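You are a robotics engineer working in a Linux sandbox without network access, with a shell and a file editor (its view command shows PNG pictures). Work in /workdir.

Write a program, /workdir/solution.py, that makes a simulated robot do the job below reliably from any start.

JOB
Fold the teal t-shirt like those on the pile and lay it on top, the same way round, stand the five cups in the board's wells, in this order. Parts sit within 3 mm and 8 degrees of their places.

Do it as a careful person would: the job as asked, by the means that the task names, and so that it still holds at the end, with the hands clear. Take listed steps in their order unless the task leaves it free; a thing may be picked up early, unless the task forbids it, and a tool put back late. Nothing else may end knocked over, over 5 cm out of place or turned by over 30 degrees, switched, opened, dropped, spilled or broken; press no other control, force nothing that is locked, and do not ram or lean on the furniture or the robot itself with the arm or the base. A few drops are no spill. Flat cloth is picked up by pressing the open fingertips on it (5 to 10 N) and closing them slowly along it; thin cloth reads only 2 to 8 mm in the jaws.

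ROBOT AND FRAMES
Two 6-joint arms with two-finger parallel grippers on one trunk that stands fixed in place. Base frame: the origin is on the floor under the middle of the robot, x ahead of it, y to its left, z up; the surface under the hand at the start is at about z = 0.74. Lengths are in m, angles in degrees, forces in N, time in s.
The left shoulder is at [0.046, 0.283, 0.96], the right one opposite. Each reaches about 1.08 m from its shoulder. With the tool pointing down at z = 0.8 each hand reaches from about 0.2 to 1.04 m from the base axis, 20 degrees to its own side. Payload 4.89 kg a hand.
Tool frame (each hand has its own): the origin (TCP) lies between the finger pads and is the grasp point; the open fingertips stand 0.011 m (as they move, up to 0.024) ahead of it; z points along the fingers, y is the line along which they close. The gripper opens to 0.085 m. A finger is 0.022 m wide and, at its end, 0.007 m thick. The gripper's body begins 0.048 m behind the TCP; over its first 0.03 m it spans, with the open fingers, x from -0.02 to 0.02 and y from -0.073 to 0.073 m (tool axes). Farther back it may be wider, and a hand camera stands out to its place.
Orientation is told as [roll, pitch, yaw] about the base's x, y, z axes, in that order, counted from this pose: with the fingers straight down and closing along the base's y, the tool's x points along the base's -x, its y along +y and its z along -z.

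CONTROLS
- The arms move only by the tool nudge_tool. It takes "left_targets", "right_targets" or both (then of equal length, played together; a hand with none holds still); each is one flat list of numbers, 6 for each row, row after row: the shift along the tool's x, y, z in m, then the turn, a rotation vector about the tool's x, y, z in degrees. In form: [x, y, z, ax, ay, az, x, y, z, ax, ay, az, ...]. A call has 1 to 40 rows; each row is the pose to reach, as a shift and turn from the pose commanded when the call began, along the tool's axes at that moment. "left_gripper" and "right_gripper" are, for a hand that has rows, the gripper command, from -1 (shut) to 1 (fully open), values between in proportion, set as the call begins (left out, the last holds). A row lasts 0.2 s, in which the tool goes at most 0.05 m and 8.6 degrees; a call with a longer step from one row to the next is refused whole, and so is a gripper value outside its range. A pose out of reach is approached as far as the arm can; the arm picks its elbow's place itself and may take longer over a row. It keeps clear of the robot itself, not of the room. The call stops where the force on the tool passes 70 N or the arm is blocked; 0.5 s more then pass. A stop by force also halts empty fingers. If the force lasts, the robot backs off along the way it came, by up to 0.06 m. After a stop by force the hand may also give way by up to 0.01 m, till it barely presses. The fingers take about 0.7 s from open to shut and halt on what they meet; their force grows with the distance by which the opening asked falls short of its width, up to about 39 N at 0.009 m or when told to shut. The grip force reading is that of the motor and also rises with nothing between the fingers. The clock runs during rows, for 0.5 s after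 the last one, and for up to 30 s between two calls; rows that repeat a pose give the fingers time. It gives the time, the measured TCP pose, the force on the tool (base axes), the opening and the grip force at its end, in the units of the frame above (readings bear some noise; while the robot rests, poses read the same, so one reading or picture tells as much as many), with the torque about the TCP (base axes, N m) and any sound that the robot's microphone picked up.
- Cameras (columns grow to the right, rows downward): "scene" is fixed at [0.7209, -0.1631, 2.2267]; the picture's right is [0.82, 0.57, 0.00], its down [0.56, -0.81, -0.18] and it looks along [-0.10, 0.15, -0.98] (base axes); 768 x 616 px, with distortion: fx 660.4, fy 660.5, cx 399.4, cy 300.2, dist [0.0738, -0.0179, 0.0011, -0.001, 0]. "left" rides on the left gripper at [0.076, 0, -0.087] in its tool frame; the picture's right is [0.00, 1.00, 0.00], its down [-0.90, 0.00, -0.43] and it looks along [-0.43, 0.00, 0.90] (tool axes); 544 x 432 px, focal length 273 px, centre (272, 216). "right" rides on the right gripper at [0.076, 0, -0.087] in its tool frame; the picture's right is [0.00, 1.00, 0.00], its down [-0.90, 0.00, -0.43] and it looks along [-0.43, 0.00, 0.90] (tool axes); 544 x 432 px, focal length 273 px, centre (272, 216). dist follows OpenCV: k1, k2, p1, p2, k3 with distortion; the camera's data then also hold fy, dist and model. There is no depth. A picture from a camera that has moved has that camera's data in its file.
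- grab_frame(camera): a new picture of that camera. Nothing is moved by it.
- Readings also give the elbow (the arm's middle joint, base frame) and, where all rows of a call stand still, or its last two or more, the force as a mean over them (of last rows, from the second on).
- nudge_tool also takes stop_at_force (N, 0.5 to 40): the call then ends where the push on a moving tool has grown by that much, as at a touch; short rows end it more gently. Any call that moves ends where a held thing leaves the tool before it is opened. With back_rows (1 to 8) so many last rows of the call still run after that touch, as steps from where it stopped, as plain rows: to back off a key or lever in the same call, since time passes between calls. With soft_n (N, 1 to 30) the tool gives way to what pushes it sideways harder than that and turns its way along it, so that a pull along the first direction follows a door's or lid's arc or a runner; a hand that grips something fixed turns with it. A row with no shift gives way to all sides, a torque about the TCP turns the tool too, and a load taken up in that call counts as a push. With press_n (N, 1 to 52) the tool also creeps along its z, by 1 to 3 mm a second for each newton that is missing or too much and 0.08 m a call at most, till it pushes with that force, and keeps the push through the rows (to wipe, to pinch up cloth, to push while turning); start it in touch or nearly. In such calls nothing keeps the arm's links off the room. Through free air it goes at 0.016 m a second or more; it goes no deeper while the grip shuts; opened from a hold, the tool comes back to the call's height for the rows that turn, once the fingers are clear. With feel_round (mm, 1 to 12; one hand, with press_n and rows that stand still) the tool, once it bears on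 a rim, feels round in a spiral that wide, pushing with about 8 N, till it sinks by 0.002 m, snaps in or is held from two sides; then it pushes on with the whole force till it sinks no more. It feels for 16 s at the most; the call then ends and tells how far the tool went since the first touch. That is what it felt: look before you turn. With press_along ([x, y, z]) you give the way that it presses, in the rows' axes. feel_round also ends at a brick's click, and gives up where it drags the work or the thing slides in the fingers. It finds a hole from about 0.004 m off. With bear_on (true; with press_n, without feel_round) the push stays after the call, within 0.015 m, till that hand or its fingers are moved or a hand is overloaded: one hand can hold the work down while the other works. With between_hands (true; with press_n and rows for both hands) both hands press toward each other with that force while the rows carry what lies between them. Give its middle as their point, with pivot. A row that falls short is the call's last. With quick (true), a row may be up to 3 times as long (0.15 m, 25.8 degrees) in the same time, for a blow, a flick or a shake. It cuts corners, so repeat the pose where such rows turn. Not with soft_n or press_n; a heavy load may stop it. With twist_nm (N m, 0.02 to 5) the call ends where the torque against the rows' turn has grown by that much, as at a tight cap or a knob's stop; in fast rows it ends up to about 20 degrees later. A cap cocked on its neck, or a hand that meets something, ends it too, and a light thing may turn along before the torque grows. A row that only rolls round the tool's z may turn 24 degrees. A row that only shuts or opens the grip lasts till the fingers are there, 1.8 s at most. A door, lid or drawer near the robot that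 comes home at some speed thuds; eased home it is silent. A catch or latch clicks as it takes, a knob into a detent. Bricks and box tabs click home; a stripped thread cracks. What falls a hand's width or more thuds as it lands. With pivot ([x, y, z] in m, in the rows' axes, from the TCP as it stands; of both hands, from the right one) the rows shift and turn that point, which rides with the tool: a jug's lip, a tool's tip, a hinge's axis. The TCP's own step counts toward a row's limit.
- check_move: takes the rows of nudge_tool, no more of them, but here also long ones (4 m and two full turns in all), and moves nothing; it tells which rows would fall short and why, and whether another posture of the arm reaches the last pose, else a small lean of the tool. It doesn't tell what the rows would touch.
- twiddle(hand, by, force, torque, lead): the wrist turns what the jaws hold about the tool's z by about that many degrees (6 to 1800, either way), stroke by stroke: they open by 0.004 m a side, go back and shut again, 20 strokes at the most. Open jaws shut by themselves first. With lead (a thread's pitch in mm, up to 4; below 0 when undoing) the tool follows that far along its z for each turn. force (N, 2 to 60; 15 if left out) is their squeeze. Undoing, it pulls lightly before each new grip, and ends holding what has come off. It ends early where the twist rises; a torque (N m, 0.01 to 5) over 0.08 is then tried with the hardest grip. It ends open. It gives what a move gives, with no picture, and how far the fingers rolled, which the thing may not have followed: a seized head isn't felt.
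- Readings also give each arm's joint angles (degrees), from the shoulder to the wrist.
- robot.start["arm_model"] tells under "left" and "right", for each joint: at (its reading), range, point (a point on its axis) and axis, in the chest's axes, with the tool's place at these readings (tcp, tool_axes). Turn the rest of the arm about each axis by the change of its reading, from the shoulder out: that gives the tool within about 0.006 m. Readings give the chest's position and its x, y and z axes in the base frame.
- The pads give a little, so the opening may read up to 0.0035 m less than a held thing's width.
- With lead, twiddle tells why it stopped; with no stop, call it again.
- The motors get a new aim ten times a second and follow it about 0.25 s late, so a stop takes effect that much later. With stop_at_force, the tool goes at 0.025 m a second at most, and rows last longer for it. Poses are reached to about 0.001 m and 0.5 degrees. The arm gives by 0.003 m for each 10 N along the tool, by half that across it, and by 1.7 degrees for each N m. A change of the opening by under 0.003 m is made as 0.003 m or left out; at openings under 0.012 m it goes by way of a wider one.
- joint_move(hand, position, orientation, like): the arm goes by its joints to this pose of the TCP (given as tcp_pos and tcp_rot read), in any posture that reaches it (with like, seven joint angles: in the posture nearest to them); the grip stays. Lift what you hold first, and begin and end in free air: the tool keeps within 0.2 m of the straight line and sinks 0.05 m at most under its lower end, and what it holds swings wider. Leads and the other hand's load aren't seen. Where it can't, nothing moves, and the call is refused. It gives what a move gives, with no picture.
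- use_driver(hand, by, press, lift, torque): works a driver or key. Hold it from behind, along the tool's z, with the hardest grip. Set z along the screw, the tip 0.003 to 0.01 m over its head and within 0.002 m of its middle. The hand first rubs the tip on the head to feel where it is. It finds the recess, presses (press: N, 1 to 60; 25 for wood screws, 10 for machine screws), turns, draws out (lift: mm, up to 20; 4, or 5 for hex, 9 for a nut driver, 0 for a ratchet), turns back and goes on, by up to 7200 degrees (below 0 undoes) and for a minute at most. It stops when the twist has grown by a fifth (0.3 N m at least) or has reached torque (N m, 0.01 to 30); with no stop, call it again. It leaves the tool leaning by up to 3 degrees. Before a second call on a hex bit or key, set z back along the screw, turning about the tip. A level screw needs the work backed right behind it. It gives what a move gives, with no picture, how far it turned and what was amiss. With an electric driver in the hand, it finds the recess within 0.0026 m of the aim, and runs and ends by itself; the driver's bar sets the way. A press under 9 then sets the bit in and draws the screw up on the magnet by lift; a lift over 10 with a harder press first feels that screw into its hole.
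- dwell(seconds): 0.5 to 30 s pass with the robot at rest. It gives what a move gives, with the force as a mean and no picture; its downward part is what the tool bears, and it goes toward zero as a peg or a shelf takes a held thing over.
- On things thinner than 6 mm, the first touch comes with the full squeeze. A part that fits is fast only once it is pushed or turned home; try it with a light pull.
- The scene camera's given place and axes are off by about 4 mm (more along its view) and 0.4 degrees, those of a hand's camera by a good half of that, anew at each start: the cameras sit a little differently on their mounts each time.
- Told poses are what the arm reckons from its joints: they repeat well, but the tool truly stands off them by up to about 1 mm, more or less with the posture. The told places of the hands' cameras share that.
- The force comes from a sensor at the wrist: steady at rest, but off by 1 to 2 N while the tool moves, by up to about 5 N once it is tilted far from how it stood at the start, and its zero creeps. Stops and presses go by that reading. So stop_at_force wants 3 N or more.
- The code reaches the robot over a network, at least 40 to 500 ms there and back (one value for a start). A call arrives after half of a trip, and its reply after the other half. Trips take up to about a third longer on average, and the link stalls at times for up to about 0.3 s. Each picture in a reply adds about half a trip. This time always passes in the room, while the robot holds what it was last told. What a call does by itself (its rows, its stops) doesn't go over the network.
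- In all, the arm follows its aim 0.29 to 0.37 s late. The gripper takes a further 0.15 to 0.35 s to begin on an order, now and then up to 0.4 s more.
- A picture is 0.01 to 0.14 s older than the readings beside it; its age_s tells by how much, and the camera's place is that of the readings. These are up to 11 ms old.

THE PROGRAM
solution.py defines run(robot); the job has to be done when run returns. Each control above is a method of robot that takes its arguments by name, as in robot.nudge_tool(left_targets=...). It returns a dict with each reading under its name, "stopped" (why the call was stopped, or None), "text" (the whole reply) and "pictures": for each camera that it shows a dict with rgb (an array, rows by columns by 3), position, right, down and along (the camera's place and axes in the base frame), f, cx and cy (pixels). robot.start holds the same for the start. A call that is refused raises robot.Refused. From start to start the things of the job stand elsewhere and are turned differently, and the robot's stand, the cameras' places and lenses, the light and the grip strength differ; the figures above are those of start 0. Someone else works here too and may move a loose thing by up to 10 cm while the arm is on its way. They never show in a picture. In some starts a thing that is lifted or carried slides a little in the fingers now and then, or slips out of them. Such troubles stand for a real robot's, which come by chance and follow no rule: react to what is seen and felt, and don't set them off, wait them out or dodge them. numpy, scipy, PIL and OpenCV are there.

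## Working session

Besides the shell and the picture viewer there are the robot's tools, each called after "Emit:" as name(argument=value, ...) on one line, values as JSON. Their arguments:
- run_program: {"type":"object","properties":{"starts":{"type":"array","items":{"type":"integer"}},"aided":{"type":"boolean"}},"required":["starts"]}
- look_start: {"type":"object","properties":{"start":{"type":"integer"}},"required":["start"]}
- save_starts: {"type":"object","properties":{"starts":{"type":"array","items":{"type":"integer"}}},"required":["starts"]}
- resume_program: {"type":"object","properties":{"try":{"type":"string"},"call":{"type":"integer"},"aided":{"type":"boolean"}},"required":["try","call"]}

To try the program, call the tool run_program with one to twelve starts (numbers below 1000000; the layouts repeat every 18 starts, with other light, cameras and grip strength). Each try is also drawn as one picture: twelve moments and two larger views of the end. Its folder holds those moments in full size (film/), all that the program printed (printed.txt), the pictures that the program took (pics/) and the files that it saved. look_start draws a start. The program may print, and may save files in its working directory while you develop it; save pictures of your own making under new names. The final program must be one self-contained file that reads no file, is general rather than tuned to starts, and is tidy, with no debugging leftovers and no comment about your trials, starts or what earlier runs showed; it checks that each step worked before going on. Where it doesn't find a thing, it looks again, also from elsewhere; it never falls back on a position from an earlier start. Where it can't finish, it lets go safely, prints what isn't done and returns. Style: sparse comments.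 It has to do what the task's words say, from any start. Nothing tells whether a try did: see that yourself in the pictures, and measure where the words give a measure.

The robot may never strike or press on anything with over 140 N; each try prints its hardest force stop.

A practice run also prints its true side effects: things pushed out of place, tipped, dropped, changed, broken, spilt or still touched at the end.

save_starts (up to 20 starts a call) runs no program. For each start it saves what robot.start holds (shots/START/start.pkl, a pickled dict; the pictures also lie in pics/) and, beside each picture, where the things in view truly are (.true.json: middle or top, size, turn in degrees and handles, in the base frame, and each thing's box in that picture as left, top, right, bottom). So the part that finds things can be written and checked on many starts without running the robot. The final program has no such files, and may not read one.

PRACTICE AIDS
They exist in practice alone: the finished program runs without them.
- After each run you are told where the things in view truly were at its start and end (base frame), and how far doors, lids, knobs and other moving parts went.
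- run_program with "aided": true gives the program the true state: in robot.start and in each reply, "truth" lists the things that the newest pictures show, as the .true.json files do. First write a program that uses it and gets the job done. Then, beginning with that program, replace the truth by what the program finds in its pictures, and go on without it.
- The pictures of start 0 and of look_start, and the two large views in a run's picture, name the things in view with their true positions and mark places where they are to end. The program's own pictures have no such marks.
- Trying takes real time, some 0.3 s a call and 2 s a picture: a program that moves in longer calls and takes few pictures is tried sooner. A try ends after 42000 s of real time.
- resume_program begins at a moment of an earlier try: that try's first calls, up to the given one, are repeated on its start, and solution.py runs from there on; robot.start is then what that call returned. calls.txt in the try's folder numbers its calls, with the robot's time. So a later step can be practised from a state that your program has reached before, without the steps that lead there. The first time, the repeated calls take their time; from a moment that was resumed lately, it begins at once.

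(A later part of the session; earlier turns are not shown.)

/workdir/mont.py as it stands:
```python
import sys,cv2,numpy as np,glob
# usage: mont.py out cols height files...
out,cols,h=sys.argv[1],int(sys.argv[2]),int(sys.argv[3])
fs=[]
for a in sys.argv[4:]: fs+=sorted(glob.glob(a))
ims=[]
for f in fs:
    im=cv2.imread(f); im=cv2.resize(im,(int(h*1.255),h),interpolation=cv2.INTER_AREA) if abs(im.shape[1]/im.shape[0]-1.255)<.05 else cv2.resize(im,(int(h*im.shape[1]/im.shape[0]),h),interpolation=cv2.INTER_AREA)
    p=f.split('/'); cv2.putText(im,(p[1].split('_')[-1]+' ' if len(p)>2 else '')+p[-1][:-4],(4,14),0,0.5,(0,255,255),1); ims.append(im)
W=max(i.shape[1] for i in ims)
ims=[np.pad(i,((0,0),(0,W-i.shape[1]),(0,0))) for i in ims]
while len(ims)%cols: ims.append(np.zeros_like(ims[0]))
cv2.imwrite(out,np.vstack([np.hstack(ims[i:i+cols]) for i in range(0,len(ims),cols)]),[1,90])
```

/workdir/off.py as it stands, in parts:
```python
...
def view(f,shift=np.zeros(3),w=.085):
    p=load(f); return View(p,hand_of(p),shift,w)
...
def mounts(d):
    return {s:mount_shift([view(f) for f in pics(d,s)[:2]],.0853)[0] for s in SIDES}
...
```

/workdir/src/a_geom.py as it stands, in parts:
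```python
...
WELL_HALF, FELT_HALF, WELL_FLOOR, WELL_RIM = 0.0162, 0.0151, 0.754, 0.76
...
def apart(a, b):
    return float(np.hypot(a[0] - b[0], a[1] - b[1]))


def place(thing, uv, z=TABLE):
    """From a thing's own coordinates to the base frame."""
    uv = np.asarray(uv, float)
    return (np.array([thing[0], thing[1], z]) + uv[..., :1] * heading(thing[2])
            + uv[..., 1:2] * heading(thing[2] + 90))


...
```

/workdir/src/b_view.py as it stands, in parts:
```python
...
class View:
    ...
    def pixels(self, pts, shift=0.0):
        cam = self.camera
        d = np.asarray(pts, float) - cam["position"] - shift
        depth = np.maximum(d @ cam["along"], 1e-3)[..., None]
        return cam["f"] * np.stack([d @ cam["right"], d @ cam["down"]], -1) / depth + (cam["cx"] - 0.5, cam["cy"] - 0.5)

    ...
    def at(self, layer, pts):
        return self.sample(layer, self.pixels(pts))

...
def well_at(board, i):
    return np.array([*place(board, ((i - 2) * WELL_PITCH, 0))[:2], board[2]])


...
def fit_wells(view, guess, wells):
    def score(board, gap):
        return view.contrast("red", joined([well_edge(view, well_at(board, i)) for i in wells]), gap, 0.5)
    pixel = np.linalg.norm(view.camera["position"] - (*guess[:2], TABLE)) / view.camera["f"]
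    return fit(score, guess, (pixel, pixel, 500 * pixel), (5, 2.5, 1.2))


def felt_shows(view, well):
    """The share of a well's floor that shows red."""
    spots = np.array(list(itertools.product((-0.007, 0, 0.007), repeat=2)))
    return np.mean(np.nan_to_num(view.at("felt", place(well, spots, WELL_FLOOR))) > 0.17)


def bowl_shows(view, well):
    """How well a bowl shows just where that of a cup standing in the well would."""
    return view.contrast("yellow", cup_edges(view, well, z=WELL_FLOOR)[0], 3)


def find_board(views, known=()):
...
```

```bash
cd /workdir && sed -n 150,164p src/c_rig.py; cat src/d_scene.py src/e_cups.py
```

```text
        pace = {} if gently else dict(step=0.11, turn=22.0, quick=True)
        stopped = self.go(over, grip=grip, hold=1, **pace)
        if not stopped and any(np.linalg.norm(over[side][0] - goals[side][0]) > 0.001 for side in goals):
            stopped = self.go(goals, hold=1)
        return stopped

    def park(self, *sides):
        self.travel({side: PARKED[side] for side in sides}, OPEN)

    def look_at(self, side, spot, distance, yaw=0.0):
        goals = PARKED | {side: lookout(side, spot, distance, yaw)}
        if self.travel(goals, OPEN):
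            for hand in sorted(SIDES, key=lambda hand: hand == side):
                self.travel({hand: goals[hand]}, OPEN, gently=True)
        return self.look(side)


# The table as it is known

LOOKOUTS = [{"left": ((0.72, 0.42), 0.45, 0), "right": ((0.6, -0.36), 0.48, 0)},
            {"left": ((0.76, 0.1), 0.55, -25), "right": ((0.84, -0.3), 0.42, 0)},
            {"left": ((0.58, 0.4), 0.55, 10), "right": ((0.6, -0.1), 0.45, 25)},
            {"left": ((0.9, 0.4), 0.5, 0), "right": ((0.7, -0.5), 0.45, -20)}]


def posts(thing, half):
    """A rectangular thing as a fence of cup-sized posts."""
    return list(border(place(thing, box(half[0] - 0.017, half[1] - 0.017))[:, :2], 10)[0])


def footprint(cup):
    return [cup[:2]] + [place(cup, (0.04, 0))[:2]] * int(cup[3])


class Scene:
    def __init__(self, rig):
        self.rig = rig
        self.shirt = self.pile = self.board = self.table = self.middle = None
        self.cups, self.seated, self.cloth = [], [], np.zeros((0, 3))

    def tour(self):
        """Yield the views that have been gathered, after each pair of lookouts."""
        views = []
        for stop in LOOKOUTS:
            self.rig.travel({side: lookout(side, *stop[side]) for side in SIDES}, OPEN)
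            views += [self.rig.look(side) for side in SIDES]
            if len(views) > 2:
                yield views

    def calibrate(self):
        rig = self.rig
        first = {side: rig.view(side, rig.robot.start) for side in SIDES}
        rig.travel({side: lookout(side, *LOOKOUTS[0][side]) for side in SIDES}, OPEN)
        for side in SIDES:
            shift, score = mount_shift([first[side], rig.look(side)], rig.width(side))
            if score > 0.3:
                rig.mount[side] = shift

    def survey(self):
        self.calibrate()
        for views in self.tour():
            cloth = evidence(views, "teal", TABLE)
            self.shirt, shirt_score = fit_outline(views, "teal", SHIRT, search(cloth, SHIRT), TABLE + 0.002)
            cloth = evidence(views, "teal", PILE_TOP)
            cloth[painted(place(self.shirt, SHIRT), GRID[0, 0], cloth.shape) > 0] = -1
            self.pile, pile_score = fit_pile(views[1::2], search(cloth, FOLDED), PILE_TOP)
            self.board, board_score = find_board(views[::2])
            self.cups = self.loose_cups(views[1::2])[:5]
            if min(shirt_score, pile_score, board_score) > 0.3 and len(self.cups) == 5:
                break
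        if min(shirt_score, pile_score) < 0.25:
            raise Trouble("the flat shirt or its pile is not in sight")
        if board_score < 0.3:
            self.board = None
        top = cv2.morphologyEx((evidence(views, "wood", TABLE) < -0.2).astype(np.uint8), cv2.MORPH_CLOSE, np.ones((25, 25)))
        inner = cv2.erode(top, np.ones((21, 21)), borderValue=0) * (GRID[..., 0] > self.shirt[0] - 0.02)
        self.table = GRID[::3, ::3, :2][inner[::3, ::3] > 0]
        self.middle = np.array([self.shirt[0] + 0.05, -0.04])

    def find_pile(self, top=PILE_TOP):
        """Look at the pile from above, and again if it has moved."""
        for distance in (0.4, 0.4, 0.5):
            view = self.rig.look_at("right", self.pile, distance, self.pile[2])
            cloth = evidence([view], "teal", top)
            cloth[outside(self.pile, PILE_HALF, GRID) > 0.11] = 0
            guess = search(cloth, FOLDED, self.pile[2] + np.arange(-40, 41, 5))
            pile, score = fit_pile([view], guess, top, (0, 180) if top == PILE_TOP else (0,))
            if score > 0.3:
                near, self.pile = apart(pile, self.pile) < 0.04, np.array([*pile[:2], wrap(pile[2])])
                if near:
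                    return view
        raise Trouble("the pile is not in sight")

    def read_board(self):
        """Look at the board; gives the empty wells, and those where two looks agree that a cup sits badly."""
        doubted = []
        for turn in (0, 25, -25, 0, 25, -25):
            if self.board is None:
                self.board = next((board for board, score in map(find_board, self.tour()) if score > 0.3), None)
            if self.board is None:
                break
            view = self.rig.look_at("left", self.board, 0.3, wrap(self.board[2] + 90, 180) + turn)
            known, (board, score) = self.board, find_board([view], [self.board])
            board[2] = known[2] + wrap(board[2] - known[2], 180)
            self.board = board if score > 0.3 else None
            if score > 0.3 and apart(board, known) < 0.03:
                empty = [i for i in range(5)
                         if felt_shows(view, well_at(board, i)) > 0.7 and bowl_shows(view, well_at(board, i)) < 0.15]
                if len(empty) > 1:
                    self.board = fit_wells(view, board, empty)[0]
                wells = {i: well_at(self.board, i) for i in range(5) if i not in empty}
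                self.seated = [well[:2] for well in wells.values()]
                self.cups = [cup for cup in self.cups if outside(self.board, BOARD_HALF, cup) > 0.005]
                amiss = [i for i, well in wells.items() if bowl_shows(view, well) < 0.12]
                if amiss or not empty: note("board", empty, [round(float(bowl_shows(view, well)), 2) for well in wells.values()])
                if set(amiss) <= set(doubted):
                    return empty, amiss
                doubted = amiss
        raise Trouble("the board is not in sight")

    def loose_cups(self, views):
        fits = distinct([found for view in views for found in find_cups(view)])
        return [cup for cup, _ in fits if outside(self.pile, PILE_HALF, cup) > 0.005
                and (self.board is None or outside(self.board, BOARD_HALF, cup) > 0.005)]

    def find_cups(self, count):
        for views in self.tour():
            self.cups = self.loose_cups(views)
            if len(self.cups) >= count:
                break

    def forget(self, cup):
        self.cups = [other for other in self.cups if apart(other, cup) > 0.02]

    def obstacles(self, but=None):
        """Where things stand up from the table, as cup-sized posts."""
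        cups = [part for cup in self.cups if but is None or apart(cup, but) > 0.02 for part in footprint(cup)]
        board = [] if self.board is None else posts(self.board, BOARD_HALF)
        return np.array(cups + self.seated + board + posts(self.pile, PILE_HALF))

    def on_table(self, spot):
        return np.linalg.norm(self.table - spot[:2], axis=1).min() < 0.02

    def free_spot(self, wish, cup, allowed):
        """The nearest place to the wish that leaves room for a hand around a cup."""
        others = np.vstack([self.obstacles(cup), self.cloth[::40, :2]])
        for spot in self.table[np.argsort(np.linalg.norm(self.table - wish[:2], axis=1))]:
            if np.linalg.norm(others - spot, axis=1).min() > 0.075 and outside(self.pile, PILE_HALF, spot) and allowed(spot):
                return spot
        raise Trouble("there is no free place for a cup")


# Cups. Each is (x, y, heading, whether it lies).

CUP_OPEN, CUP_SQUEEZE = 0.048, 0.02
GRIP_HEIGHT, LOW, HOVER, SUNK, BESIDE = 0.0045, 0.032, 0.085, 0.0035, 0.068
WELL_TRIES = 0.0013 * np.array([(0, 0), (1, 0), (-1, 0), (0, 1), (0, -1), (2, 0), (-2, 0)])


def cup_pose(spot, yaw, z=TABLE, lean=0.0):
    """The pose of a hand on the plinth of a cup that stands at this spot and height."""
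    return at_tip(np.array([*spot[:2], z + GRIP_HEIGHT]), tool(yaw, lean))


def well_lean(well):
    return next((lean for lean in (0, 12) if reaches("left", [cup_pose(well, well[2], TABLE + HOVER, lean)])), 24)


class Cups:
    def __init__(self, rig, scene):
        self.rig, self.scene = rig, scene
        self.grasps, self.failed, self.missing = {}, [], 5

    def cloth_gap(self, cup, yaw):
        """How far the space between the open fingers around a cup stays from the shirt."""
        return outside((*cup[:2], yaw), (0.011, CUP_OPEN / 2), self.scene.cloth).min(initial=1)

    def grip_yaw(self, side, cup, lean=0.0):
        """The room that the best way to take a plinth leaves, and that way."""
        ways, others = [(-1, 0)], self.scene.obstacles(cup)
        for yaw in wrap(cup[2] + np.arange(0, 360, 180 if cup[3] else 90)):
            poses = [cup_pose(cup, yaw, TABLE + up, lean) for up in (0, LOW, HOVER)]
            if abs(yaw) <= 135 and reaches(side, poses):
                failed = sum(apart(cup, spot) < 0.02 and abs(wrap(yaw - way)) < 30 for spot, way in self.failed)
                gap = min(0.012, room(poses, CUP_OPEN, others), 1.5 * self.cloth_gap(cup, yaw) - 0.006)
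                ways.append((gap - 2e-5 * abs(yaw) - 0.005 * failed, yaw))
        return max(ways)

    def holds(self, side):
        return self.rig.width(side) > CUP_SQUEEZE + 0.0015

    def check_hold(self, side):
        if abs(self.rig.width(side) - self.grasps[side]) > 0.0006:
            raise Trouble("a cup slipped in the fingers")

    def lower(self, side, pose, step=0.0012):
        """Sink toward the pose until something is met; tells whether it was."""
        before = self.rig.force(side)[2]
        stopped = self.rig.go({side: pose}, step=step, stop_at_force=4)
        return bool(stopped) or self.rig.force(side)[2] - before > 3.5

    def let_go(self, side):
        self.grasps.pop(side, None)
        self.rig.grip([side], max(CUP_OPEN, self.rig.width(side) + 0.018))
        self.rig.shift([side], HOVER * UP)

    def take(self, side, pose):
        rig = self.rig
        rig.go({side: moved(pose, 0.064 * UP)}, hold=1)
        if self.lower(side, pose, 0.005):
            raise Trouble("the fingers met something on the way to a cup")
        rig.grip([side], CUP_SQUEEZE)
        self.grasps[side] = rig.width(side)
        if not self.holds(side) or rig.shift([side], LOW * UP, step=0.016):
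            raise Trouble("the fingers did not keep a cup")

    def pick(self, side, cup, lean=0.0):
        """Aim at a cup from just above it and lift it; gives it as it was found."""
        rig, scene = self.rig, self.scene
        yaw = self.grip_yaw(side, cup, lean)[1]
        self.failed.append((cup, yaw))
        for _ in range(4):
            if rig.travel(PARKED | {side: cup_pose(cup, yaw, TABLE + HOVER, lean)}, CUP_OPEN):
                break
            seen = find_cups(rig.look(side), lambda spot: apart(spot, cup) < 0.035 + 0.05 * cup[3], 0.35)
            found = min((other for other, _ in seen), key=lambda other: apart(other, cup), default=None)
            if found is None or found[3] != cup[3] or apart(found, cup) > 0.025:
                note("unseen", np.round(cup, 3), None if found is None else np.round(found, 3))
                break
            scene.forget(cup)
            turn = wrap(found[2] - yaw, 180 if cup[3] else 90)
            if apart(found, cup) < 0.006 and abs(turn) < 15:
                over_cloth = self.cloth_gap(found, yaw + turn) < 0.001
                self.take(side, cup_pose(found, yaw + turn, TABLE + 0.005 * over_cloth, lean))
                self.failed.pop()
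                return found
            cup, yaw = found, self.grip_yaw(side, found, lean)[1]
            scene.cups.append(cup)
        raise Trouble("a cup is no longer where it was")

    def carry(self, side, goal):
        """Take the held cup to a pose, low over the table where a way is clear."""
        rig, others = self.rig, self.scene.obstacles()
        start = rig.aim[side]
        wanted = min(0.012, room([start, goal], 0.03, others) - 0.001)
        detours = [moved(blend(start, goal, t), off * heading(bearing(goal[0] - start[0]) + 90))
                   for off in (0.05, -0.05, 0.1, -0.1, 0.16, -0.16) for t in (0.5, 0.85, 0.15, 1, 0)]
        for way in [[start, goal]] + [[start, via, goal] for via in detours if self.scene.on_table(via[0])]:
            poses = [blend(a, b, t) for a, b in zip(way, way[1:]) for t in np.linspace(0, 1, 30)]
            if room(poses, 0.03, others) > wanted and reaches(side, poses[::5]):
                stopped = rig.follow({side: way[1:]}, step=0.025, hold=1)
                break
        else:
            note("high carry")
            stopped = rig.travel({side: goal}, gently=True)
        if stopped:
            raise Trouble("a cup was lost on its way")

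    def set_down(self, side, spot, turn=0.0):
        """Put the held cup on the table, however far it hangs out of the fingers."""
        R = spin(z=turn) @ self.rig.aim[side][1]
        low, near, down = (at_tip(np.array([*spot[:2], TABLE + GRIP_HEIGHT + up]), R) for up in (LOW, 0.012, -0.004))
        self.carry(side, low)
        if not self.lower(side, near, 0.003):
            self.lower(side, down)
        self.let_go(side)

    def move(self, side, cup, spot):
        cup = self.pick(side, cup)
        self.set_down(side, spot)
        self.scene.cups.append(np.array([*spot, *cup[2:]]))
        return self.scene.cups[-1]

    def stand_up(self, side, cup):
        """Bring a fallen cup to the middle, take it aslant and turn it upright."""
        rig, scene = self.rig, self.scene

        def roomy(spot):
            poses = [cup_pose(spot, yaw, TABLE, 45) for yaw in (90, -90)]
            return reaches(side, poses) and room(poses, CUP_OPEN, scene.obstacles(cup)) > 0.015

        spot = scene.free_spot(scene.middle, cup, roomy)
        cup = self.pick(side, cup)
        yaw = tilt_and_yaw(rig.aim[side][1])[2]
        across = np.copysign(90, yaw)
        self.set_down(side, spot, across - yaw)
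        axis = heading(cup[2] + across - yaw)
        lean = -45 * np.sign(axis @ heading(across))
        tip = np.array([*spot, TABLE + 0.003])
        self.take(side, at_tip(tip + 0.0023 * axis, tool(across, lean)))
        rig.go({side: at_tip(tip + LOW * UP, tool(across, -lean))})
        self.set_down(side, spot)
        scene.cups.append(np.array([*spot, across, 0]))

    def beside_board(self, pose):
        board = self.scene.board
        if board is None or outside(board, BOARD_HALF, pose[0]) > 0.03:
            return pose
        across = np.copysign(BESIDE, local(board, self.scene.middle)[1]) - local(board, pose[0])[1]
        return moved(pose, across * heading(board[2] + 90))

    def put_down(self):
        """Free the hands of any cup."""
        rig = self.rig
        for side in list(self.grasps):
            if self.holds(side):
                clear = raised(side, rig.aim[side], TABLE + TIP + GRIP_HEIGHT + LOW + 0.005)
                rig.follow({side: [clear, self.beside_board(clear)]}, step=0.015)
                with contextlib.suppress(Trouble):
                    self.set_down(side, self.scene.free_spot(
                        rig.aim[side][0], None, lambda spot: reaches(side, [cup_pose(spot, 0, CRUISE)])))
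            if side in self.grasps:
                self.let_go(side)

    def recover(self):
        self.put_down()
        self.scene.find_cups(self.missing)
        note("cups", np.round(self.scene.cups, 2).tolist())

    def first_to_go(self, cup):
        """The cup itself, or a neighbour that stands where a finger has to go and is easier to take."""
        hand = [cup_pose(cup, self.grip_yaw("right", cup)[1])]
        hindering = [other for other in self.scene.cups if room(hand, CUP_OPEN, np.array(footprint(other))) < 0.001]
        return max([cup] + hindering, key=lambda c: self.grip_yaw("right", c)[0])

    def clear_away(self, in_the_way):
        """Move aside the cups that would be hit."""
        def free(spot):
            there = [part - cup[:2] + spot for part in footprint(cup)]
            return not any(in_the_way(part, 0.02) for part in there) and reaches("right", [cup_pose(spot, 0, CRUISE)])

        for _ in range(12):
            blocking = [cup for cup in self.scene.cups if any(in_the_way(part, 0.0) for part in footprint(cup))]
            if not blocking:
                return
            cup = self.first_to_go(max(blocking, key=lambda c: self.grip_yaw("right", c)))
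            try:
                self.move("right", cup, self.scene.free_spot(cup, cup, free))
            except Trouble as trouble:
                note(trouble, self.rig.width("right"), self.rig.last["stopped"])
                self.recover()
        raise Trouble("a cup stays in the way")

    def seat(self, cup, empty):
        """Sight the farthest empty well, then fetch the cup and stand it there."""
        rig, scene, i = self.rig, self.scene, max(empty)
        well = well_at(scene.board, i)
        lean = well_lean(well)

        def over(z, off=(0, 0)):
            return cup_pose(place(well, off), well[2], z, lean)

        rig.travel(PARKED | {"left": over(TABLE + HOVER)}, CUP_OPEN)
        sighted = rig.look("left")
        board, score = fit_wells(sighted, scene.board, [j for j in empty if i - j < 3])
        if score < 0.2 or apart(well_at(board, i), well) > 0.008:
            raise Trouble("the board is no longer where it was")
        well[:2] = well_at(board, i)[:2]
        if felt_shows(sighted, well) < 0.7:
            raise Trouble("a well is not empty")
        self.pick("left", cup, lean)
        self.carry("left", self.beside_board(over(TABLE + LOW)))
        self.check_hold("left")
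        rig.go({"left": over(TABLE + LOW, (0, 0.007))}, step=0.025, hold=1)
        self.check_hold("left")
        gone = change(sighted, rig.look("left", holding=True), "wood", place(well, (0, 0), WELL_FLOOR))
        # The cup may hang lower than it was gripped, so the rim's height is felt.
        if gone > 0.1 or not self.lower("left", over(WELL_RIM - SUNK, (0, 0.007))):
            note("gone", gone)
            raise Trouble("the board is no longer where it was")
        rim = WELL_RIM + rig.pose("left")[0][2] - over(WELL_RIM)[0][2]
        for off in WELL_TRIES:
            lifted = moved(rig.aim["left"], (over(rim + 0.003)[0][2] - rig.aim["left"][0][2]) * UP)
            rig.follow({"left": [lifted, over(rim + 0.003, off)]}, hold=2)
            self.check_hold("left")
            missed = self.lower("left", over(rim - SUNK, off))
            if missed: note("tap", i, missed, round(gone, 2), round(float(rig.force("left")[2]), 1), round(1000 * (rim - WELL_RIM), 1))
            if not missed:
                return self.let_go("left")
        raise Trouble("a cup would not sink into its well")

    def take_back(self, i):
        """Take a cup that sits badly off its well and stand it on the table."""
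        well = well_at(self.scene.board, i)
        pose = cup_pose(well, well[2], WELL_RIM - 0.003, well_lean(well))
        self.rig.travel(PARKED | {"left": moved(pose, HOVER * UP)}, OPEN)
        self.take("left", pose)
        self.recover()

    def fill_one(self, empty):
        scene = self.scene
        if not scene.cups:
            raise Trouble("no loose cup is in sight")
        rooms = {(side, k): self.grip_yaw(side, cup)[0] + 0.002 * cup[1] + (side == "left") * (0.004 - (cup[1] < -0.25))
                 for side in SIDES for k, cup in enumerate(scene.cups)}
        side, k = max(rooms, key=rooms.get)
        cup = scene.cups[k]
        if cup[3]:
            return self.stand_up(side, cup)
        if side == "right" or self.grip_yaw("left", cup, well_lean(well_at(scene.board, max(empty))))[0] < 0.002:
            cup = self.move(side, cup, scene.free_spot(scene.middle, cup, lambda spot: all(
                reaches(hand, [cup_pose(spot, 0, CRUISE)]) for hand in SIDES)))
        self.seat(cup, empty)

    def fill_wells(self):
        for _ in range(20):
            try:
                empty, amiss = self.scene.read_board()
                self.missing = len(empty)
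                if amiss:
                    note("amiss", amiss)
                    self.take_back(amiss[0])
                elif empty:
                    self.fill_one(empty)
                else:
                    return
            except Trouble as trouble:
                note(trouble, self.rig.width("left"), self.rig.width("right"), self.rig.last["stopped"])
                self.recover()
        raise Trouble("not every well holds a cup")
```

```bash
cd /workdir && cat src/f_cloth.py src/g_main.py; cat dev/note.py dev/t_cups.py dev/t_full.py dev/var.py mks.sh mkfinal.sh
```

```text
# The shirt

SLEEVE_INSET, SLEEVE_RUN, SLEEVE_WIPE = 0.024, 0.108, 0.045
SHOULDER_U, HEM_U, CORNER_U, STRIP_SHOULDER, STRIP_HEM = 0.08, 0.38, 0.418, 0.158, 0.172
SIDE_OPEN, SIDE_SHORT, SIDE_WIPE = 0.028, 0.066, 0.04
END_GRIP, END_V, END_OPEN, END_HEIGHT, END_WIPE, HALF_LONGER = 0.02, 0.066, 0.044, 0.015, 0.04, 0.042
EDGE_OPEN, CARRY_GRIP = 0.038, 0.045
PUSH_LEAN, STROKE, HEM_LIMIT, NECK_LIMIT = 10, 0.065, 0.88, 0.53
# First and last (yaw, lean) that keep the arms apart; at the hem, each reaches farther than the one before.
SHOULDER_TILTS = (19, 39), (0, 39)
HEM_TILTS = [((-3, 33), (-10, 33)), ((-5, 34), (-15, 38)), ((-8, 35), (-20, 43)), ((-12, 37), (-28, 47))]
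LIFT = [(0.024, 0.05, 16), (0.064, 0.13, 16), (0.124, 0.21, 25), (0.144, 0.295, 35)]
LAY = [(0.12, 0.26, 55), (0.19, 0.245, 70), (0.19, 0.2, 70), (0.17, 0.16, 66), (0.12, 0.11, 57), (0.06, 0.055, 50),
       (0.03, 0.03, 45), (0.012, 0.016, 45)]


def crosswise(side, yaw, pitch, lean):
    """A hand that closes along the yaw, points inward by lean and ahead by pitch."""
    return spin(z=yaw) @ spin(y=-pitch) @ tool(-90 * SIDES[side], lean)


def arc(start, end, height, turned, count=10):
    """The poses that carry a fingertip over an arch; start is (tip, tool axes)."""
    tip = start[0]
    return [at_tip(tip + (end - tip) * (1 - np.cos(np.pi * t)) / 2 + height * np.sin(np.pi * t) * UP,
                   blend(start, (tip, turned), t)[1]) for t in np.linspace(0, 1, count + 1)[1:]]


def carrying(frame, z, steps):
    """Both hands' poses on the fold's edge, for steps of (distance along the frame, height, pitch)."""
    paths = {side: [] for side in SIDES}
    for (u, up, pitch), (side, m) in itertools.product(steps, SIDES.items()):
        R = crosswise(side, frame[2], pitch, 30)
        paths[side].append((place(frame, (u, m * (CARRY_GRIP + 0.004)), z + up) - TIP * R[:, 2], R))
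    return paths


def laying(pile):
    return carrying((*place(pile, (-PILE_HALF[0], 0))[:2], pile[2]), PILE_TOP, LAY)


def swung(pile, way, turn):
    """The pile after it has gone so far to its left along a bend."""
    return np.array([*(place(pile, (0, 0)) + way * heading(pile[2] + 90 + turn / 2))[:2], pile[2] + turn])


def pushing(pile, way, turn, lean):
    """The right hand's poses and opening that swing the pile with both fingertips on its side."""
    side = "right" if way > 0 else "left"
    stations = [(0, 0.02)] + [(t, 0) for t in np.linspace(0, 1, 9)] + [(1, 0.02)]
    for pitch, width in ((0, 0.06), (6, 0.06), (12, 0.055), (16, 0.045), (20, 0.038), (23, 0.033)):
        poses = []
        for t, gap in stations:
            there = swung(pile, t * way, t * turn)
            R = crosswise(side, there[2] + 3 * SIDES[side], pitch, lean)
            uv = 0.003 + 0.0005 * pitch + 0.008 * np.radians(turn) / way, SIDES[side] * (PILE_HALF[1] + 0.011 + gap)
            poses.append(at_tip(place(there, uv, TABLE + 0.002 + (width / 2 + 0.007) * abs(R[2, 1])), R))
        if reaches("right", poses):
            return poses, width
    return None


def plan_push(pile):
    """The shortest swing (way, turn) that brings the pile's far end within both hands' reach."""
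    for way, bend in itertools.product(np.arange(0, 0.28, 0.01), (0, 60, 110, 160, 210, -60)):
        if all(reaches(side, path) for side, path in laying(swung(pile, way, bend * way)).items()):
            if not way:
                return 0, 0
            way, turn = way + 0.01, bend * (way + 0.01)
            if pushing(pile, way, turn, 0) and pushing(swung(pile, way, turn), -way, -turn, PUSH_LEAN):
                return way, turn
    raise Trouble("the pile is out of reach")


def plan_return(pile, home):
    def miss(swing):
        there = swung(pile, *swing)
        return np.hypot(apart(there, home), wrap(there[2] - home[2]) / 600)
    return min(((way, bend * way) for way in np.arange(-0.3, 0.1, 0.004) for bend in range(-210, 211, 30)), key=miss)


class Shirt:
    def __init__(self, rig, scene, cups):
        self.rig, self.scene, self.cups = rig, scene, cups
        self.frame, self.outline, self.view, self.rim = scene.shirt, SHIRT, None, None

    def look(self, u, distance, z):
        """The points that the shirt covers, seen from above the given place on its axis."""
        pile = self.scene.pile
        for back in (0, 0.06, 0.12):
            spot = place(self.frame, (u - back, 0))
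            self.view = self.rig.look_at("left", spot, distance, self.frame[2])
            self.view.hide("teal", [place(pile, box(*np.add(PILE_HALF, 0.004)), h) for h in (TABLE, PILE_TOP)])
            self.scene.cloth, self.rim = cloth_points(self.view, spot, z)
            if self.view.pixels(self.scene.cloth + z * UP)[:, 1].min() > 3:
                break
        return self.scene.cloth

    def make_room(self, paths, width):
        poses = [pose for path in paths.values() for pose in path]
        self.cups.clear_away(lambda cup, margin: room(poses, width, cup) < 0.004 + margin)

    def holds(self, sides):
        return all(self.rig.width(side) > 0.001 for side in sides)

    def press(self, grips, width):
        """Set the open fingertips on the cloth at each (tip, tool axes); gives the options that keep the push."""
        rig = self.rig
        poses = {side: at_tip(*grip) for side, grip in grips.items()}
        self.make_room({side: [pose] for side, pose in poses.items()}, width)
        if rig.travel(PARKED | {side: moved(pose, 0.075 * UP) for side, pose in poses.items()}, width):
            return None
        changes = [change(self.view, rig.look(side), "teal", tip) for side, (tip, _) in grips.items()]
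        zero = np.array([rig.force(side)[2] for side in grips])
        if max(changes) > 0.25 or rig.go({side: moved(pose, 0.009 * UP) for side, pose in poses.items()}):
            note("change", np.round(changes, 2), rig.last["stopped"])
            return None
        push = dict(press_n=7.5 + zero.mean(), press_along=unit(sum(-R[2] for _, R in grips.values())).tolist())
        rig.go(poses, **push)
        for _ in range(3):
            if min([rig.force(side)[2] for side in grips] - zero) > 5:
                break
            rig.shift(grips, np.zeros(3), hold=2, **push)
        return push

    def pinch(self, grips, width):
        push = self.press(grips, width)
        if push:
            self.rig.shift(grips, np.zeros(3), grip=0, **push)
            if self.holds(grips):
                return True
            note("MISSED", [self.rig.width(side) for side in grips], [round(float(self.rig.force(side)[2]), 1) for side in grips])
            self.rig.shift(grips, 0.003 * UP, grip=width + 0.01, hold=1)
        return False

    def release(self, wipes, width):
        """Open the fingers a little and draw each hand off the cloth."""
        self.rig.grip(wipes, width)
        self.rig.go({side: moved(self.rig.aim[side], wipe) for side, wipe in wipes.items()}, step=0.012)

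    def swing(self, m, uv, run, *tilts):
        """The grip, the arch's end, its height and the turned tool that fold a point inward."""
        ahead = spin(z=self.frame[2])
        tip = place(self.frame, (uv[0], m * uv[1]), TABLE + 0.002)
        first, last = (ahead @ tool(m * yaw, lean) for yaw, lean in tilts)
        return (tip, first), tip + ahead @ (0, -m * run, 0.012), 0.35 * run + 0.003, last

    def sleeve_swing(self, m, points):
        uv = local(self.frame, points) * (1, m)
        tip = max(uv[uv[:, 0] < 0.3], key=lambda p: p[1])
        if tip[1] < 0.215 or tip[0] > 0.15:
            return {}
        grip = tip - SLEEVE_INSET * heading(105)[:2]
        return {list(SIDES)[m < 0]: self.swing(m, grip, SLEEVE_RUN, (0, 0), (0, 0))}

    def side_swings(self, m, points):
        """What each hand has to fold in on one side: the hem for the near arm, the shoulder for the other."""
        hem_hand, shoulder_hand = list(SIDES)[::m]
        uv = local(self.frame, points) * (1, m)

        def edge(u, sign=1):
            return np.max(sign * uv[np.abs(uv[:, 0] - u) < 0.01, 1], initial=0)

        def line(u, strip):
            """Where the crease belongs; the second one makes up for the first."""
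            return strip / 2 if edge(u, -1) > 0.13 else np.clip(strip - edge(u, -1), 0.06, 0.1)

        def wide(u):
            return edge(u) > 0.12 and edge(u) + edge(u, -1) > 0.21

        def over(u, v, crease, *tilt):
            return self.swing(m, (u, v - 0.017), 2 * (v - crease) - SIDE_SHORT, *tilt)

        swings = {}
        note("w", m, [[round(float(x), 3) for x in (edge(u) + edge(u, -1), line(u, s) + edge(u, -1))] for u, s in ((SHOULDER_U, STRIP_SHOULDER), (0.38, STRIP_HEM))], top_z())
        if wide(SHOULDER_U):
            swings[shoulder_hand] = over(SHOULDER_U, edge(SHOULDER_U), line(SHOULDER_U, STRIP_SHOULDER), *SHOULDER_TILTS)
        if wide(HEM_U):
            for tilts in HEM_TILTS:
                swings[hem_hand] = over(CORNER_U, edge(HEM_U), line(HEM_U, STRIP_HEM), *tilts)
                grip, end, _, turned = swings[hem_hand]
                if reaches(hem_hand, [moved(at_tip(*grip), 0.075 * UP), at_tip(end - (0, SIDE_WIPE * m, 0), turned)]):
                    break
        return swings

    def tow(self):
        """How far to draw the shirt to the left, to leave room for the fingers and for the pile."""
        scene = self.scene
        pushed = swung(scene.pile, *plan_push(scene.pile))
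        far = min(0.45, HEM_LIMIT + 0.02 - self.frame[0])
        for tow in np.arange(0, 0.12, 0.005):
            hem = place(self.frame, [(u, tow - 0.1665) for u in (0.3, 0.36, 0.42)])
            package = place(self.frame, [(far - u, tow - 0.095) for u in (0, 0.04, 0.08, 0.12)])
            sleeve = place(self.frame, SHIRT[5:8] + (0, tow + 0.012))
            roomy = outside(scene.pile, PILE_HALF, hem).min() > 0.025 and outside(pushed, PILE_HALF, package).min() > 0.025
            if roomy or scene.board is not None and outside(scene.board, BOARD_HALF, sleeve).min() < 0.015:
                break
        return tow

    def locate(self, m=0):
        """Find the shirt again by its last outline, but for the side m that may have been folded since."""
        points = self.look(0.19, 0.58, TABLE + 0.004)
        guess = search(evidence([self.view], "teal", TABLE + 0.004), self.outline, self.frame[2] + np.arange(-36, 37, 3),
                       box(1, 1) - (0, 0.94 * m))
        kept = np.flatnonzero(m * self.outline[:, 1] < 0.055)
        self.frame = fit_outline([self.view], "teal", self.outline, guess, TABLE + 0.004, kept)[0]
        note("f", np.round(self.frame, 3), top_z())
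        if m:
            self.outline = local(self.frame, self.rim)
        return points

    def draw_near(self):
        """Slide a shirt that lies far out toward the robot, to bring its hem within easy reach."""
        way = np.clip(self.frame[0] - NECK_LIMIT, 0, 0.05) * heading(self.frame[2])
        if np.linalg.norm(way) > 0.02:
            cloth = self.locate()
            swept = np.vstack([cloth, cloth - way])[:, :2]
            self.cups.clear_away(lambda cup, margin: np.linalg.norm(swept - cup[:2], axis=1).min() < 0.035 + margin)
            grips = {side: (place(self.frame, (0.05, 0.1 * m), TABLE + 0.002), crosswise(side, self.frame[2], 0, 0))
                     for side, m in SIDES.items()}
            push = self.press(grips, 0.02)
            if push and not self.rig.shift(SIDES, -way, step=0.008, hold=1, **push):
                self.frame = self.frame - way

    def turn_over(self, swings, wipe, tow):
        rig, left = self.rig, heading(self.frame[2] + 90)
        if self.pinch({side: swing[0] for side, swing in swings.items()}, SIDE_OPEN):
            if tow > 0.005:
                rig.shift(swings, 0.006 * UP + tow * left, step=0.012)
            rig.follow({side: [moved(pose, tow * left) for pose in arc(*swing)] for side, swing in swings.items()})
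            if not self.holds(swings) or rig.last["stopped"]: note("LOST", [rig.width(side) for side in swings], rig.last["stopped"])
            self.frame = self.frame + tow * left
            inward = {side: heading(bearing(end - grip[0])) for side, (grip, end, *_) in swings.items()}
            self.release({side: wipe * way for side, way in inward.items()}, 0.02)

    def fold_sides(self):
        self.draw_near()
        points = self.locate()
        folds = (self.sleeve_swing, SLEEVE_WIPE), (self.side_swings, SIDE_WIPE)
        for (plan, wipe), m in itertools.product(folds, (1, -1)):
            for attempt in itertools.count():
                swings = plan(m, points)
                if not swings:
                    break
                if attempt == 3:
                    raise Trouble("the shirt's sides are not folded in")
                self.turn_over(swings, wipe, self.tow() if m > 0 and len(swings) == 2 else 0)
                points = self.locate(m)
        return points

    def fold_in_half(self, points):
        rig = self.rig
        for attempt in range(4):
            self.frame, length, _ = squared(points, self.frame)
            note("strip", np.round(self.frame, 3), round(length, 3), round(_, 3), top_z())
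            if length < 0.3:
                return
            ahead = heading(self.frame[2])
            tow = max(0, place(self.frame, (length, 0))[0] - HEM_LIMIT) * ahead
            depth = END_GRIP + 0.006 * attempt
            grips = {side: (place(self.frame, (depth, END_V * m), TABLE + 0.004), crosswise(side, self.frame[2], 0, 20))
                     for side, m in SIDES.items()}
            if self.pinch(grips, END_OPEN):
                rig.shift(grips, 0.012 * UP - tow, step=0.025)
                run = (length + HALF_LONGER - 2 * depth - END_OPEN / 2) * ahead + END_HEIGHT * UP
                rig.follow({side: arc((tip - tow, R), tip - tow + run, 0.13, R, 14) for side, (tip, R) in grips.items()})
                note("halved", [rig.width(side) for side in grips], rig.last["stopped"])
                self.frame = self.frame - tow
                self.release({side: END_WIPE * ahead for side in grips}, 0.022)
            points = self.look(0.19, 0.58, TABLE + 0.008)
        raise Trouble("the shirt is not folded in half")

    def lay_on_pile(self):
        rig, scene = self.rig, self.scene
        lay = laying(scene.pile)
        self.make_room(lay, 0.022)
        for _ in range(3):
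            self.frame, length, width = squared(self.look(0.05, 0.4, TABLE + 0.012), self.frame)
            note("package", np.round(self.frame, 3), round(length, 3), round(width, 3))
            if length > 0.29 or width > 0.24:
                raise Trouble("the folded shirt has come apart")
            grips = {side: (place(self.frame, (EDGE_OPEN / 2 - 0.005, m * CARRY_GRIP), TABLE + 0.011),
                            crosswise(side, self.frame[2], 16, 30)) for side, m in SIDES.items()}
            if self.pinch(grips, EDGE_OPEN):
                break
        else:
            raise Trouble("the folded shirt could not be picked up")
        stopped = (rig.follow(carrying(self.frame, TABLE + 0.002, LIFT))
                   or rig.follow({side: path[:3] for side, path in lay.items()})
                   or rig.follow({side: path[3:] for side, path in lay.items()}, step=0.03))
        held = self.holds(SIDES)
        note("laid", [rig.width(side) for side in SIDES], stopped)
        self.release({side: 0.015 * UP - 0.035 * heading(scene.pile[2]) for side in SIDES}, 0.022)
        if stopped or not held:
            raise Trouble("the shirt was lost on its way to the pile")
        view = rig.look_at("right", scene.pile, 0.4, scene.pile[2])
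        note("overhang", round(outside(scene.pile, PILE_HALF, cloth_points(view, scene.pile, PILE_TOP)[1]).max(), 3))
        if outside(scene.pile, PILE_HALF, cloth_points(view, scene.pile, PILE_TOP)[1]).max() > 0.05:
            raise Trouble("the shirt hangs over the pile's edge")

    def push_pile(self, way, turn, lean):
        """Push the pile one short stroke along a swing."""
        rig, pile = self.rig, self.scene.pile
        share = 1 / np.ceil(abs(way) / STROKE)
        plan = pushing(pile, share * way, share * turn, lean)
        if plan is None:
            raise Trouble("the pile cannot be pushed")
        poses, width = plan
        sweep = [swung(pile, t * way, t * turn) for t in np.linspace(0, 1, 9)]
        self.cups.clear_away(lambda cup, margin: min(outside(there, PILE_HALF, cup) for there in sweep) < 0.035 + margin
                             or room(poses, width, cup) < 0.004 + margin)
        rig.travel(PARKED | {"right": raised("right", poses[0], poses[0][0][2] + 0.08)}, width)
        if not rig.follow({"right": [moved(poses[0], 0.03 * UP), poses[0]]}, step=0.005, stop_at_force=6):
            rig.follow({"right": poses[1:]}, step=0.005, stop_at_force=25)
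        self.scene.pile = swung(pile, share * way, share * turn)
        note("push", round(way, 3), round(turn), width, rig.last["stopped"], np.round(self.scene.pile, 3))

    def fetch_pile(self):
        for _ in range(8):
            way, turn = plan_push(self.scene.pile)
            if not way:
                return
            self.push_pile(way, turn, 0)
            self.scene.find_pile()
            note("pile", np.round(self.scene.pile, 3))
        raise Trouble("the pile is out of reach")

    def return_pile(self, home):
        with contextlib.suppress(Trouble):
            for _ in range(7):
                way, turn = plan_return(self.scene.pile, home)
                if abs(way) < 0.018:
                    break
                self.push_pile(way, turn, PUSH_LEAN)
                self.scene.find_pile(PILE_TOP + 0.015)
                note("pile", np.round(self.scene.pile, 3))
        if apart(self.scene.pile, home) > 0.045:
            print("The pile is not back in its place.")

    def fold(self):
        """A pile beyond the left hand's reach is pushed nearer for the laying, and back afterwards."""
        self.fold_in_half(self.fold_sides())
        self.scene.find_pile()
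        home = self.scene.pile
        try:
            self.fetch_pile()
            self.lay_on_pile()
            self.scene.cloth = np.zeros((0, 3))
        finally:
            self.return_pile(home)


def run(robot):
    rig = Rig(robot)
    scene = Scene(rig)
    cups = Cups(rig, scene)
    undone = ["folding the shirt onto the pile", "standing the cups in the wells"]
    try:
        scene.survey()
        Shirt(rig, scene, cups).fold()
        undone.pop(0)
        cups.fill_wells()
    except (Trouble, robot.Refused) as trouble:
        print(f"Stopped, as {trouble}. Not done: {'; '.join(undone)}.")
        cups.put_down()
        rig.grip(SIDES, CUP_OPEN)
    rig.park(*SIDES)


import os, time, re
T0 = time.time()
START = int(re.findall(r"start(\d+)", os.getcwd())[-1]) if "start" in os.getcwd() else -1
RIG = []; QUIET = {'f', 'push', 'pile', 'halved', 'w', 'strip', 'package', 'laid', 'V', 'overhang'}
def note(*a):
    open('notes.txt','a').write(' '.join(str(x) for x in a)+'\n')
    if str(a[0]) in QUIET: return
    print(f"[{RIG[0].last['time_s'] if RIG else 0:.0f}s {time.time()-T0:.0f}w]", *[str(x)[:110] for x in a], flush=True)
def truth_of(reply, name):
    return [t for t in reply.get("truth", []) if t["name"] == name]
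TRUTH = []
def top_z():
    return TRUTH[-1] if TRUTH else None
def spy(robot):
    grab = robot.grab_frame
    class R:
        def __getattr__(s, k): return getattr(robot, k)
        def grab_frame(s, **k):
            r = grab(**k)
            TRUTH.extend(t.get("top_z") for t in truth_of(r, "teal t-shirt"))
            return r
    return R()

TOPPLE = {}
def run(robot):
    rig = Rig(robot); RIG.append(rig)
    scene = Scene(rig)
    scene.survey()
    cups = Cups(rig, scene)
    scene.middle = scene.shirt[:2] + (-0.015, 0.17)
    free = scene.free_spot
    scene.cloth = np.repeat(place(scene.shirt, [(u, v) for u in np.arange(0.07, 0.44, 0.02) for v in np.arange(-0.15, 0.151, 0.02)]), 40, 0)
    scene.free_spot = lambda wish, cup, allowed: wish if wish is scene.middle else free(wish, cup, allowed)
    try:
        if START in TOPPLE:
            c = max(scene.cups, key=lambda c: cups.grip_yaw("right", c))
            cups.pick("right", c); rig.go({"right": (rig.aim["right"][0] + 0.01 * UP, tool(tilt_and_yaw(rig.aim["right"][1])[2], 40))})
            cups.let_go("right"); cups.recover()
        cups.fill_wells()
    except Trouble as t:
        note("TROUBLE", t)
    rig.park(*SIDES)
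VARIANTS = {}
STOP_AFTER = "all"
def run(robot):
    robot = spy(robot)
    rig = Rig(robot); RIG.append(rig)
    scene = Scene(rig)
    scene.survey()
    globals().update(VARIANTS.get(START, {}))
    if START in VARIANTS: note('V', VARIANTS.get(START))
    cups = Cups(rig, scene)
    shirt = Shirt(rig, scene, cups)
    try:
        if STOP_AFTER == "sides":
            shirt.fold_sides(); return
        if STOP_AFTER == "half":
            shirt.fold_in_half(shirt.fold_sides()); return
        shirt.fold()
    except Trouble as t:
        note("TROUBLE", t)
        cups.put_down(); rig.grip(SIDES, CUP_OPEN)
    if STOP_AFTER == "all":
        try:
            cups.fill_wells()
        except Trouble as t:
            note("TROUBLE", t)
    rig.look_at("right", scene.pile, 0.36, scene.pile[2])
    p = scene.pile
    rig.travel({"right": (place(p, (0, -0.24), 0.85), tool(p[2] + 90, 35))})
    robot.grab_frame(camera="right"); print(top_z())
STOP_AFTER = "half"
#!/bin/bash
cd /workdir; cat src/[a-f]_*.py "$@" > solution.py; python3 -m py_compile solution.py && echo built
#!/bin/bash
cd /workdir; cat src/[a-g]_*.py | grep -v -E '^\s*(if .*: )?note\(' > solution.py
python3 -m py_compile solution.py && ! grep -n -E 'note\(|top_z|truth' solution.py && wc -l solution.py && awk 'length>125{print "long",NR,length}' solution.py
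```

```bash
cd /workdir && ls runs/042_start367 | head; ls runs/042_start367/pics | wc -l; ls keep/p/042_start367 | head -5; cat t24.py off.py; awk '$0 ~ /./' runs/042_start367/calls.txt | cut -c1-110 | sed -n 130,175p
```

```text
calls.txt
film
film.png
pics
printed.txt
solution.py
314
calls.txt
film
film.png
pics
printed.txt
from off import *
import subprocess
d=sys.argv[1]; t0,t1=map(float,sys.argv[2:4])
T=[float(l.split()[1]) for l in open(d+'/calls.txt') if 'grab' in l]
fs=sorted(glob.glob(d+'/pics/*.png'))[3:]; keep=[]
for f,t in zip(fs,T):
    if t0<=t<=t1 and (len(sys.argv)<5 or sys.argv[4] in f):
        h=hand_of(load(f)); print(f.split('/')[-1][:5],round(t),np.round(h[0],3),np.round(tilt_and_yaw(h[1]))); keep.append(f)
subprocess.run(['python3','mont.py','v/m.jpg','4','270']+keep)
# offline helpers: replay the survey on saved pictures
import sys,time,glob,os
from top import load
from lay import layouts
for f in sorted(glob.glob('/workdir/src/[a-f]_*.py')): exec(open(f).read())
note=lambda *a:None
def hand_of(p):
    A=np.array([[0,1,0],[-.903,0,-.4297],[-.4297,0,.903]]).T
    R=np.array([p['right'],p['down'],p['along']]).T@A.T
    R=Rotation.from_matrix(R).as_matrix()
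    return p['position']-R@[0.076,0,-0.0863],R
def view(f,shift=np.zeros(3),w=.085):
    p=load(f); return View(p,hand_of(p),shift,w)
def pics(d,side): return sorted(glob.glob(f'{d}/pics/*_{side}.png'))
def mounts(d):
    return {s:mount_shift([view(f) for f in pics(d,s)[:2]],.0853)[0] for s in SIDES}
def survey_views(d):
    M=mounts(d)
    return [view(pics(d,s)[i],M[s]) for i in (2,3) for s in SIDES],M
L=layouts()
130 214.5 s nudge_tool
131 215.7 s nudge_tool
132 215.8 s grab_frame
133 216.1 s grab_frame
134 217.5 s nudge_tool
135 218.5 s nudge_tool
136 219.9 s nudge_tool
137 221.3 s nudge_tool
138 223.7 s nudge_tool
139 226.2 s nudge_tool
140 229.6 s nudge_tool
141 232.6 s nudge_tool
142 234.2 s nudge_tool
143 235.8 s nudge_tool
144 237.0 s nudge_tool
145 239.5 s nudge_tool
146 239.7 s grab_frame
147 242.0 s nudge_tool
148 243.2 s nudge_tool
149 247.4 s nudge_tool
150 253.4 s nudge_tool
151 254.8 s nudge_tool
152 256.8 s nudge_tool
153 257.0 s grab_frame
154 258.5 s nudge_tool
155 258.7 s grab_frame
156 260.2 s nudge_tool
157 260.4 s grab_frame
158 263.0 s nudge_tool
159 263.2 s grab_frame
160 266.1 s nudge_tool
161 267.3 s nudge_tool
162 267.4 s grab_frame
163 268.7 s nudge_tool
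164 270.3 s nudge_tool
165 270.5 s grab_frame
166 270.7 s grab_frame
167 272.4 s nudge_tool
168 272.6 s grab_frame
169 272.9 s grab_frame
170 280.2 s nudge_tool
171 280.4 s grab_frame
172 283.2 s nudge_tool
173 284.5 s nudge_tool
174 284.6 s grab_frame
175 285.9 s nudge_tool
```

```bash
cd /workdir && python3 t24.py runs/042_start367 262 286 left; cat mont.py
```

```text
191_l 263 [0.877 0.572 0.944] [-8.  3. 68.]
194_l 267 [0.947 0.497 0.854] [ -0.   0. -21.]
198_l 270 [0.777 0.419 1.09 ] [ 0. 11. -0.]
201_l 273 [0.727 0.114 1.192] [ -1.  -1. -25.]
204_l 280 [0.872 0.589 0.94 ] [-10.   4.  69.]
208_l 285 [0.946 0.497 0.854] [ -0.  -0. -22.]
import sys,cv2,numpy as np,glob
# usage: mont.py out cols height files...
out,cols,h=sys.argv[1],int(sys.argv[2]),int(sys.argv[3])
fs=[]
for a in sys.argv[4:]: fs+=sorted(glob.glob(a))
ims=[]
for f in fs:
    im=cv2.imread(f); im=cv2.resize(im,(int(h*1.255),h),interpolation=cv2.INTER_AREA) if abs(im.shape[1]/im.shape[0]-1.255)<.05 else cv2.resize(im,(int(h*im.shape[1]/im.shape[0]),h),interpolation=cv2.INTER_AREA)
    p=f.split('/'); cv2.putText(im,(p[1].split('_')[-1]+' ' if len(p)>2 else '')+p[-1][:-4],(4,14),0,0.5,(0,255,255),1); ims.append(im)
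W=max(i.shape[1] for i in ims)
ims=[np.pad(i,((0,0),(0,W-i.shape[1]),(0,0))) for i in ims]
while len(ims)%cols: ims.append(np.zeros_like(ims[0]))
cv2.imwrite(out,np.vstack([np.hstack(ims[i:i+cols]) for i in range(0,len(ims),cols)]),[1,90])
```

View /workdir/v/m.jpg

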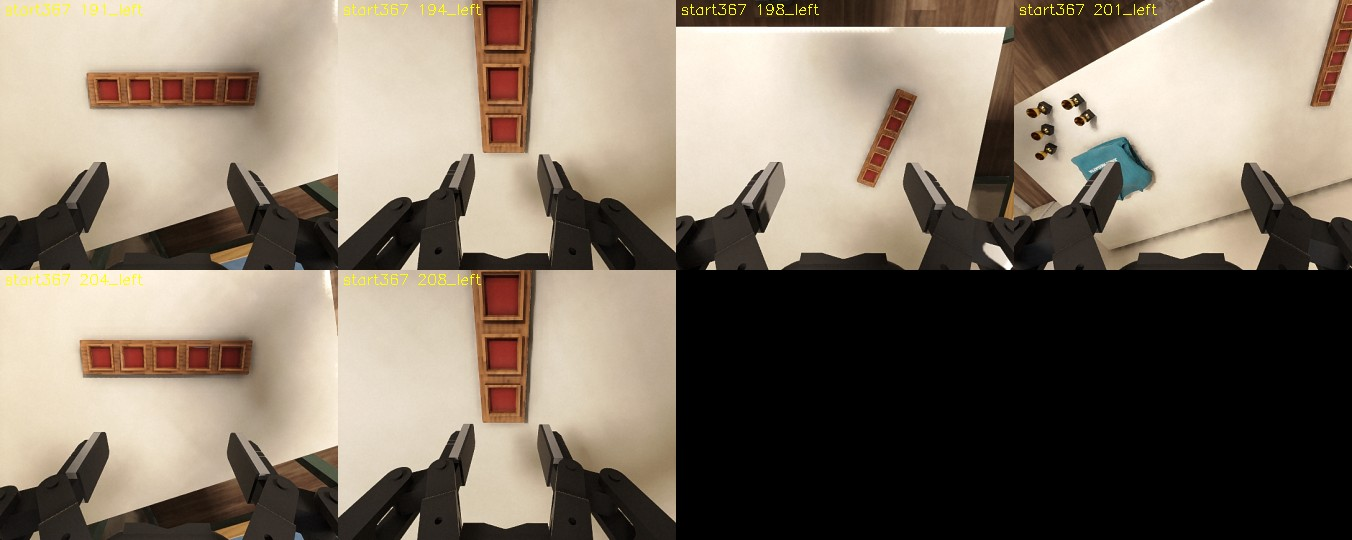

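```bash
cd /workdir && cat > t32.py <<'E'
from off import *
d='runs/042_start367'
M=mounts(d); print(M)
for a,b in (('191','194'),('204','208')):
    v=view(f'{d}/pics/{a}_left.png',M['left'])
    board,score=find_board([v]); print(board,score)
    print([ (felt_shows(v,well_at(board,i)), round(bowl_shows(v,well_at(board,i)),2)) for i in range(5)])
    board=fit_wells(v,board,range(5))[0]; print(board)
    s=view(f'{d}/pics/{b}_left.png',M['left'],.048)
    b2,sc=fit_wells(s,board,[2,3,4]); print(b2,sc,apart(well_at(b2,4),well_at(board,4)))
    w=well_at(b2,4); print(felt_shows(s,w))
    spots = np.array(list(itertools.product((-0.007, 0, 0.007), repeat=2)))
    print(s.at('felt',place(w,spots,WELL_FLOOR)), s.pixels(place(w,spots,WELL_FLOOR)))
    print(s.camera['cy'],s.camera['f'])
E
python3 t32.py
```

```text
{'left': array([-0.0072271 ,  0.00439349,  0.008835  ]), 'right': array([-0.00212139,  0.00017831,  0.00375728])}
[  0.85196832   0.53466733 -21.23825289] 0.6206682945776141
[(np.float64(1.0), np.float64(-0.01)), (np.float64(1.0), np.float64(0.05)), (np.float64(1.0), np.float64(-0.1)), (np.float64(1.0), np.float64(0.04)), (np.float64(1.0), np.float64(0.02))]
[  0.85014776   0.53466413 -21.35252538]
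[  0.85941003   0.53078997 -21.23628257] 0.30025449660209574 0.010036902345039268
1.0
[0.91908544 0.9094833  0.8861973  0.8969184  0.8422573  0.883726
 0.83706397 0.79843754 0.7728599 ] [[256.17516847 200.02692242]
 [266.18953369 200.04277373]
 [276.2060502  200.05862845]
 [256.40907788 209.17413499]
 [266.26846082 209.19070814]
 [276.12992896 209.20728479]
 [256.63585729 218.04252317]
 [266.34498185 218.05976712]
 [276.05612852 218.07701466]]
216.0 273.1
[  0.85211636   0.53526185 -21.09468983] 0.626057715756802
[(np.float64(1.0), np.float64(-0.01)), (np.float64(1.0), np.float64(-0.09)), (np.float64(1.0), np.float64(-0.19)), (np.float64(1.0), np.float64(0.01)), (np.float64(1.0), np.float64(0.02))]
[  0.85011544   0.53563201 -21.57311518]
[  0.85875746   0.53104048 -21.41415366] 0.27555076636507697 0.00975764710461866
1.0
[0.8851085  0.8843943  0.92243135 0.86901355 0.8999101  0.89125437
 0.8748764  0.8241842  0.7876437 ] [[255.09789311 199.27549944]
 [265.08004397 199.26268366]
 [275.06440275 199.24986504]
 [255.3742174  208.39550567]
 [265.20154051 208.38388155]
 [275.03100356 208.37225491]
 [255.64210007 217.23689853]
 [265.31932497 217.22639981]
 [274.99862492 217.21589884]]
216.0 273.1
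```

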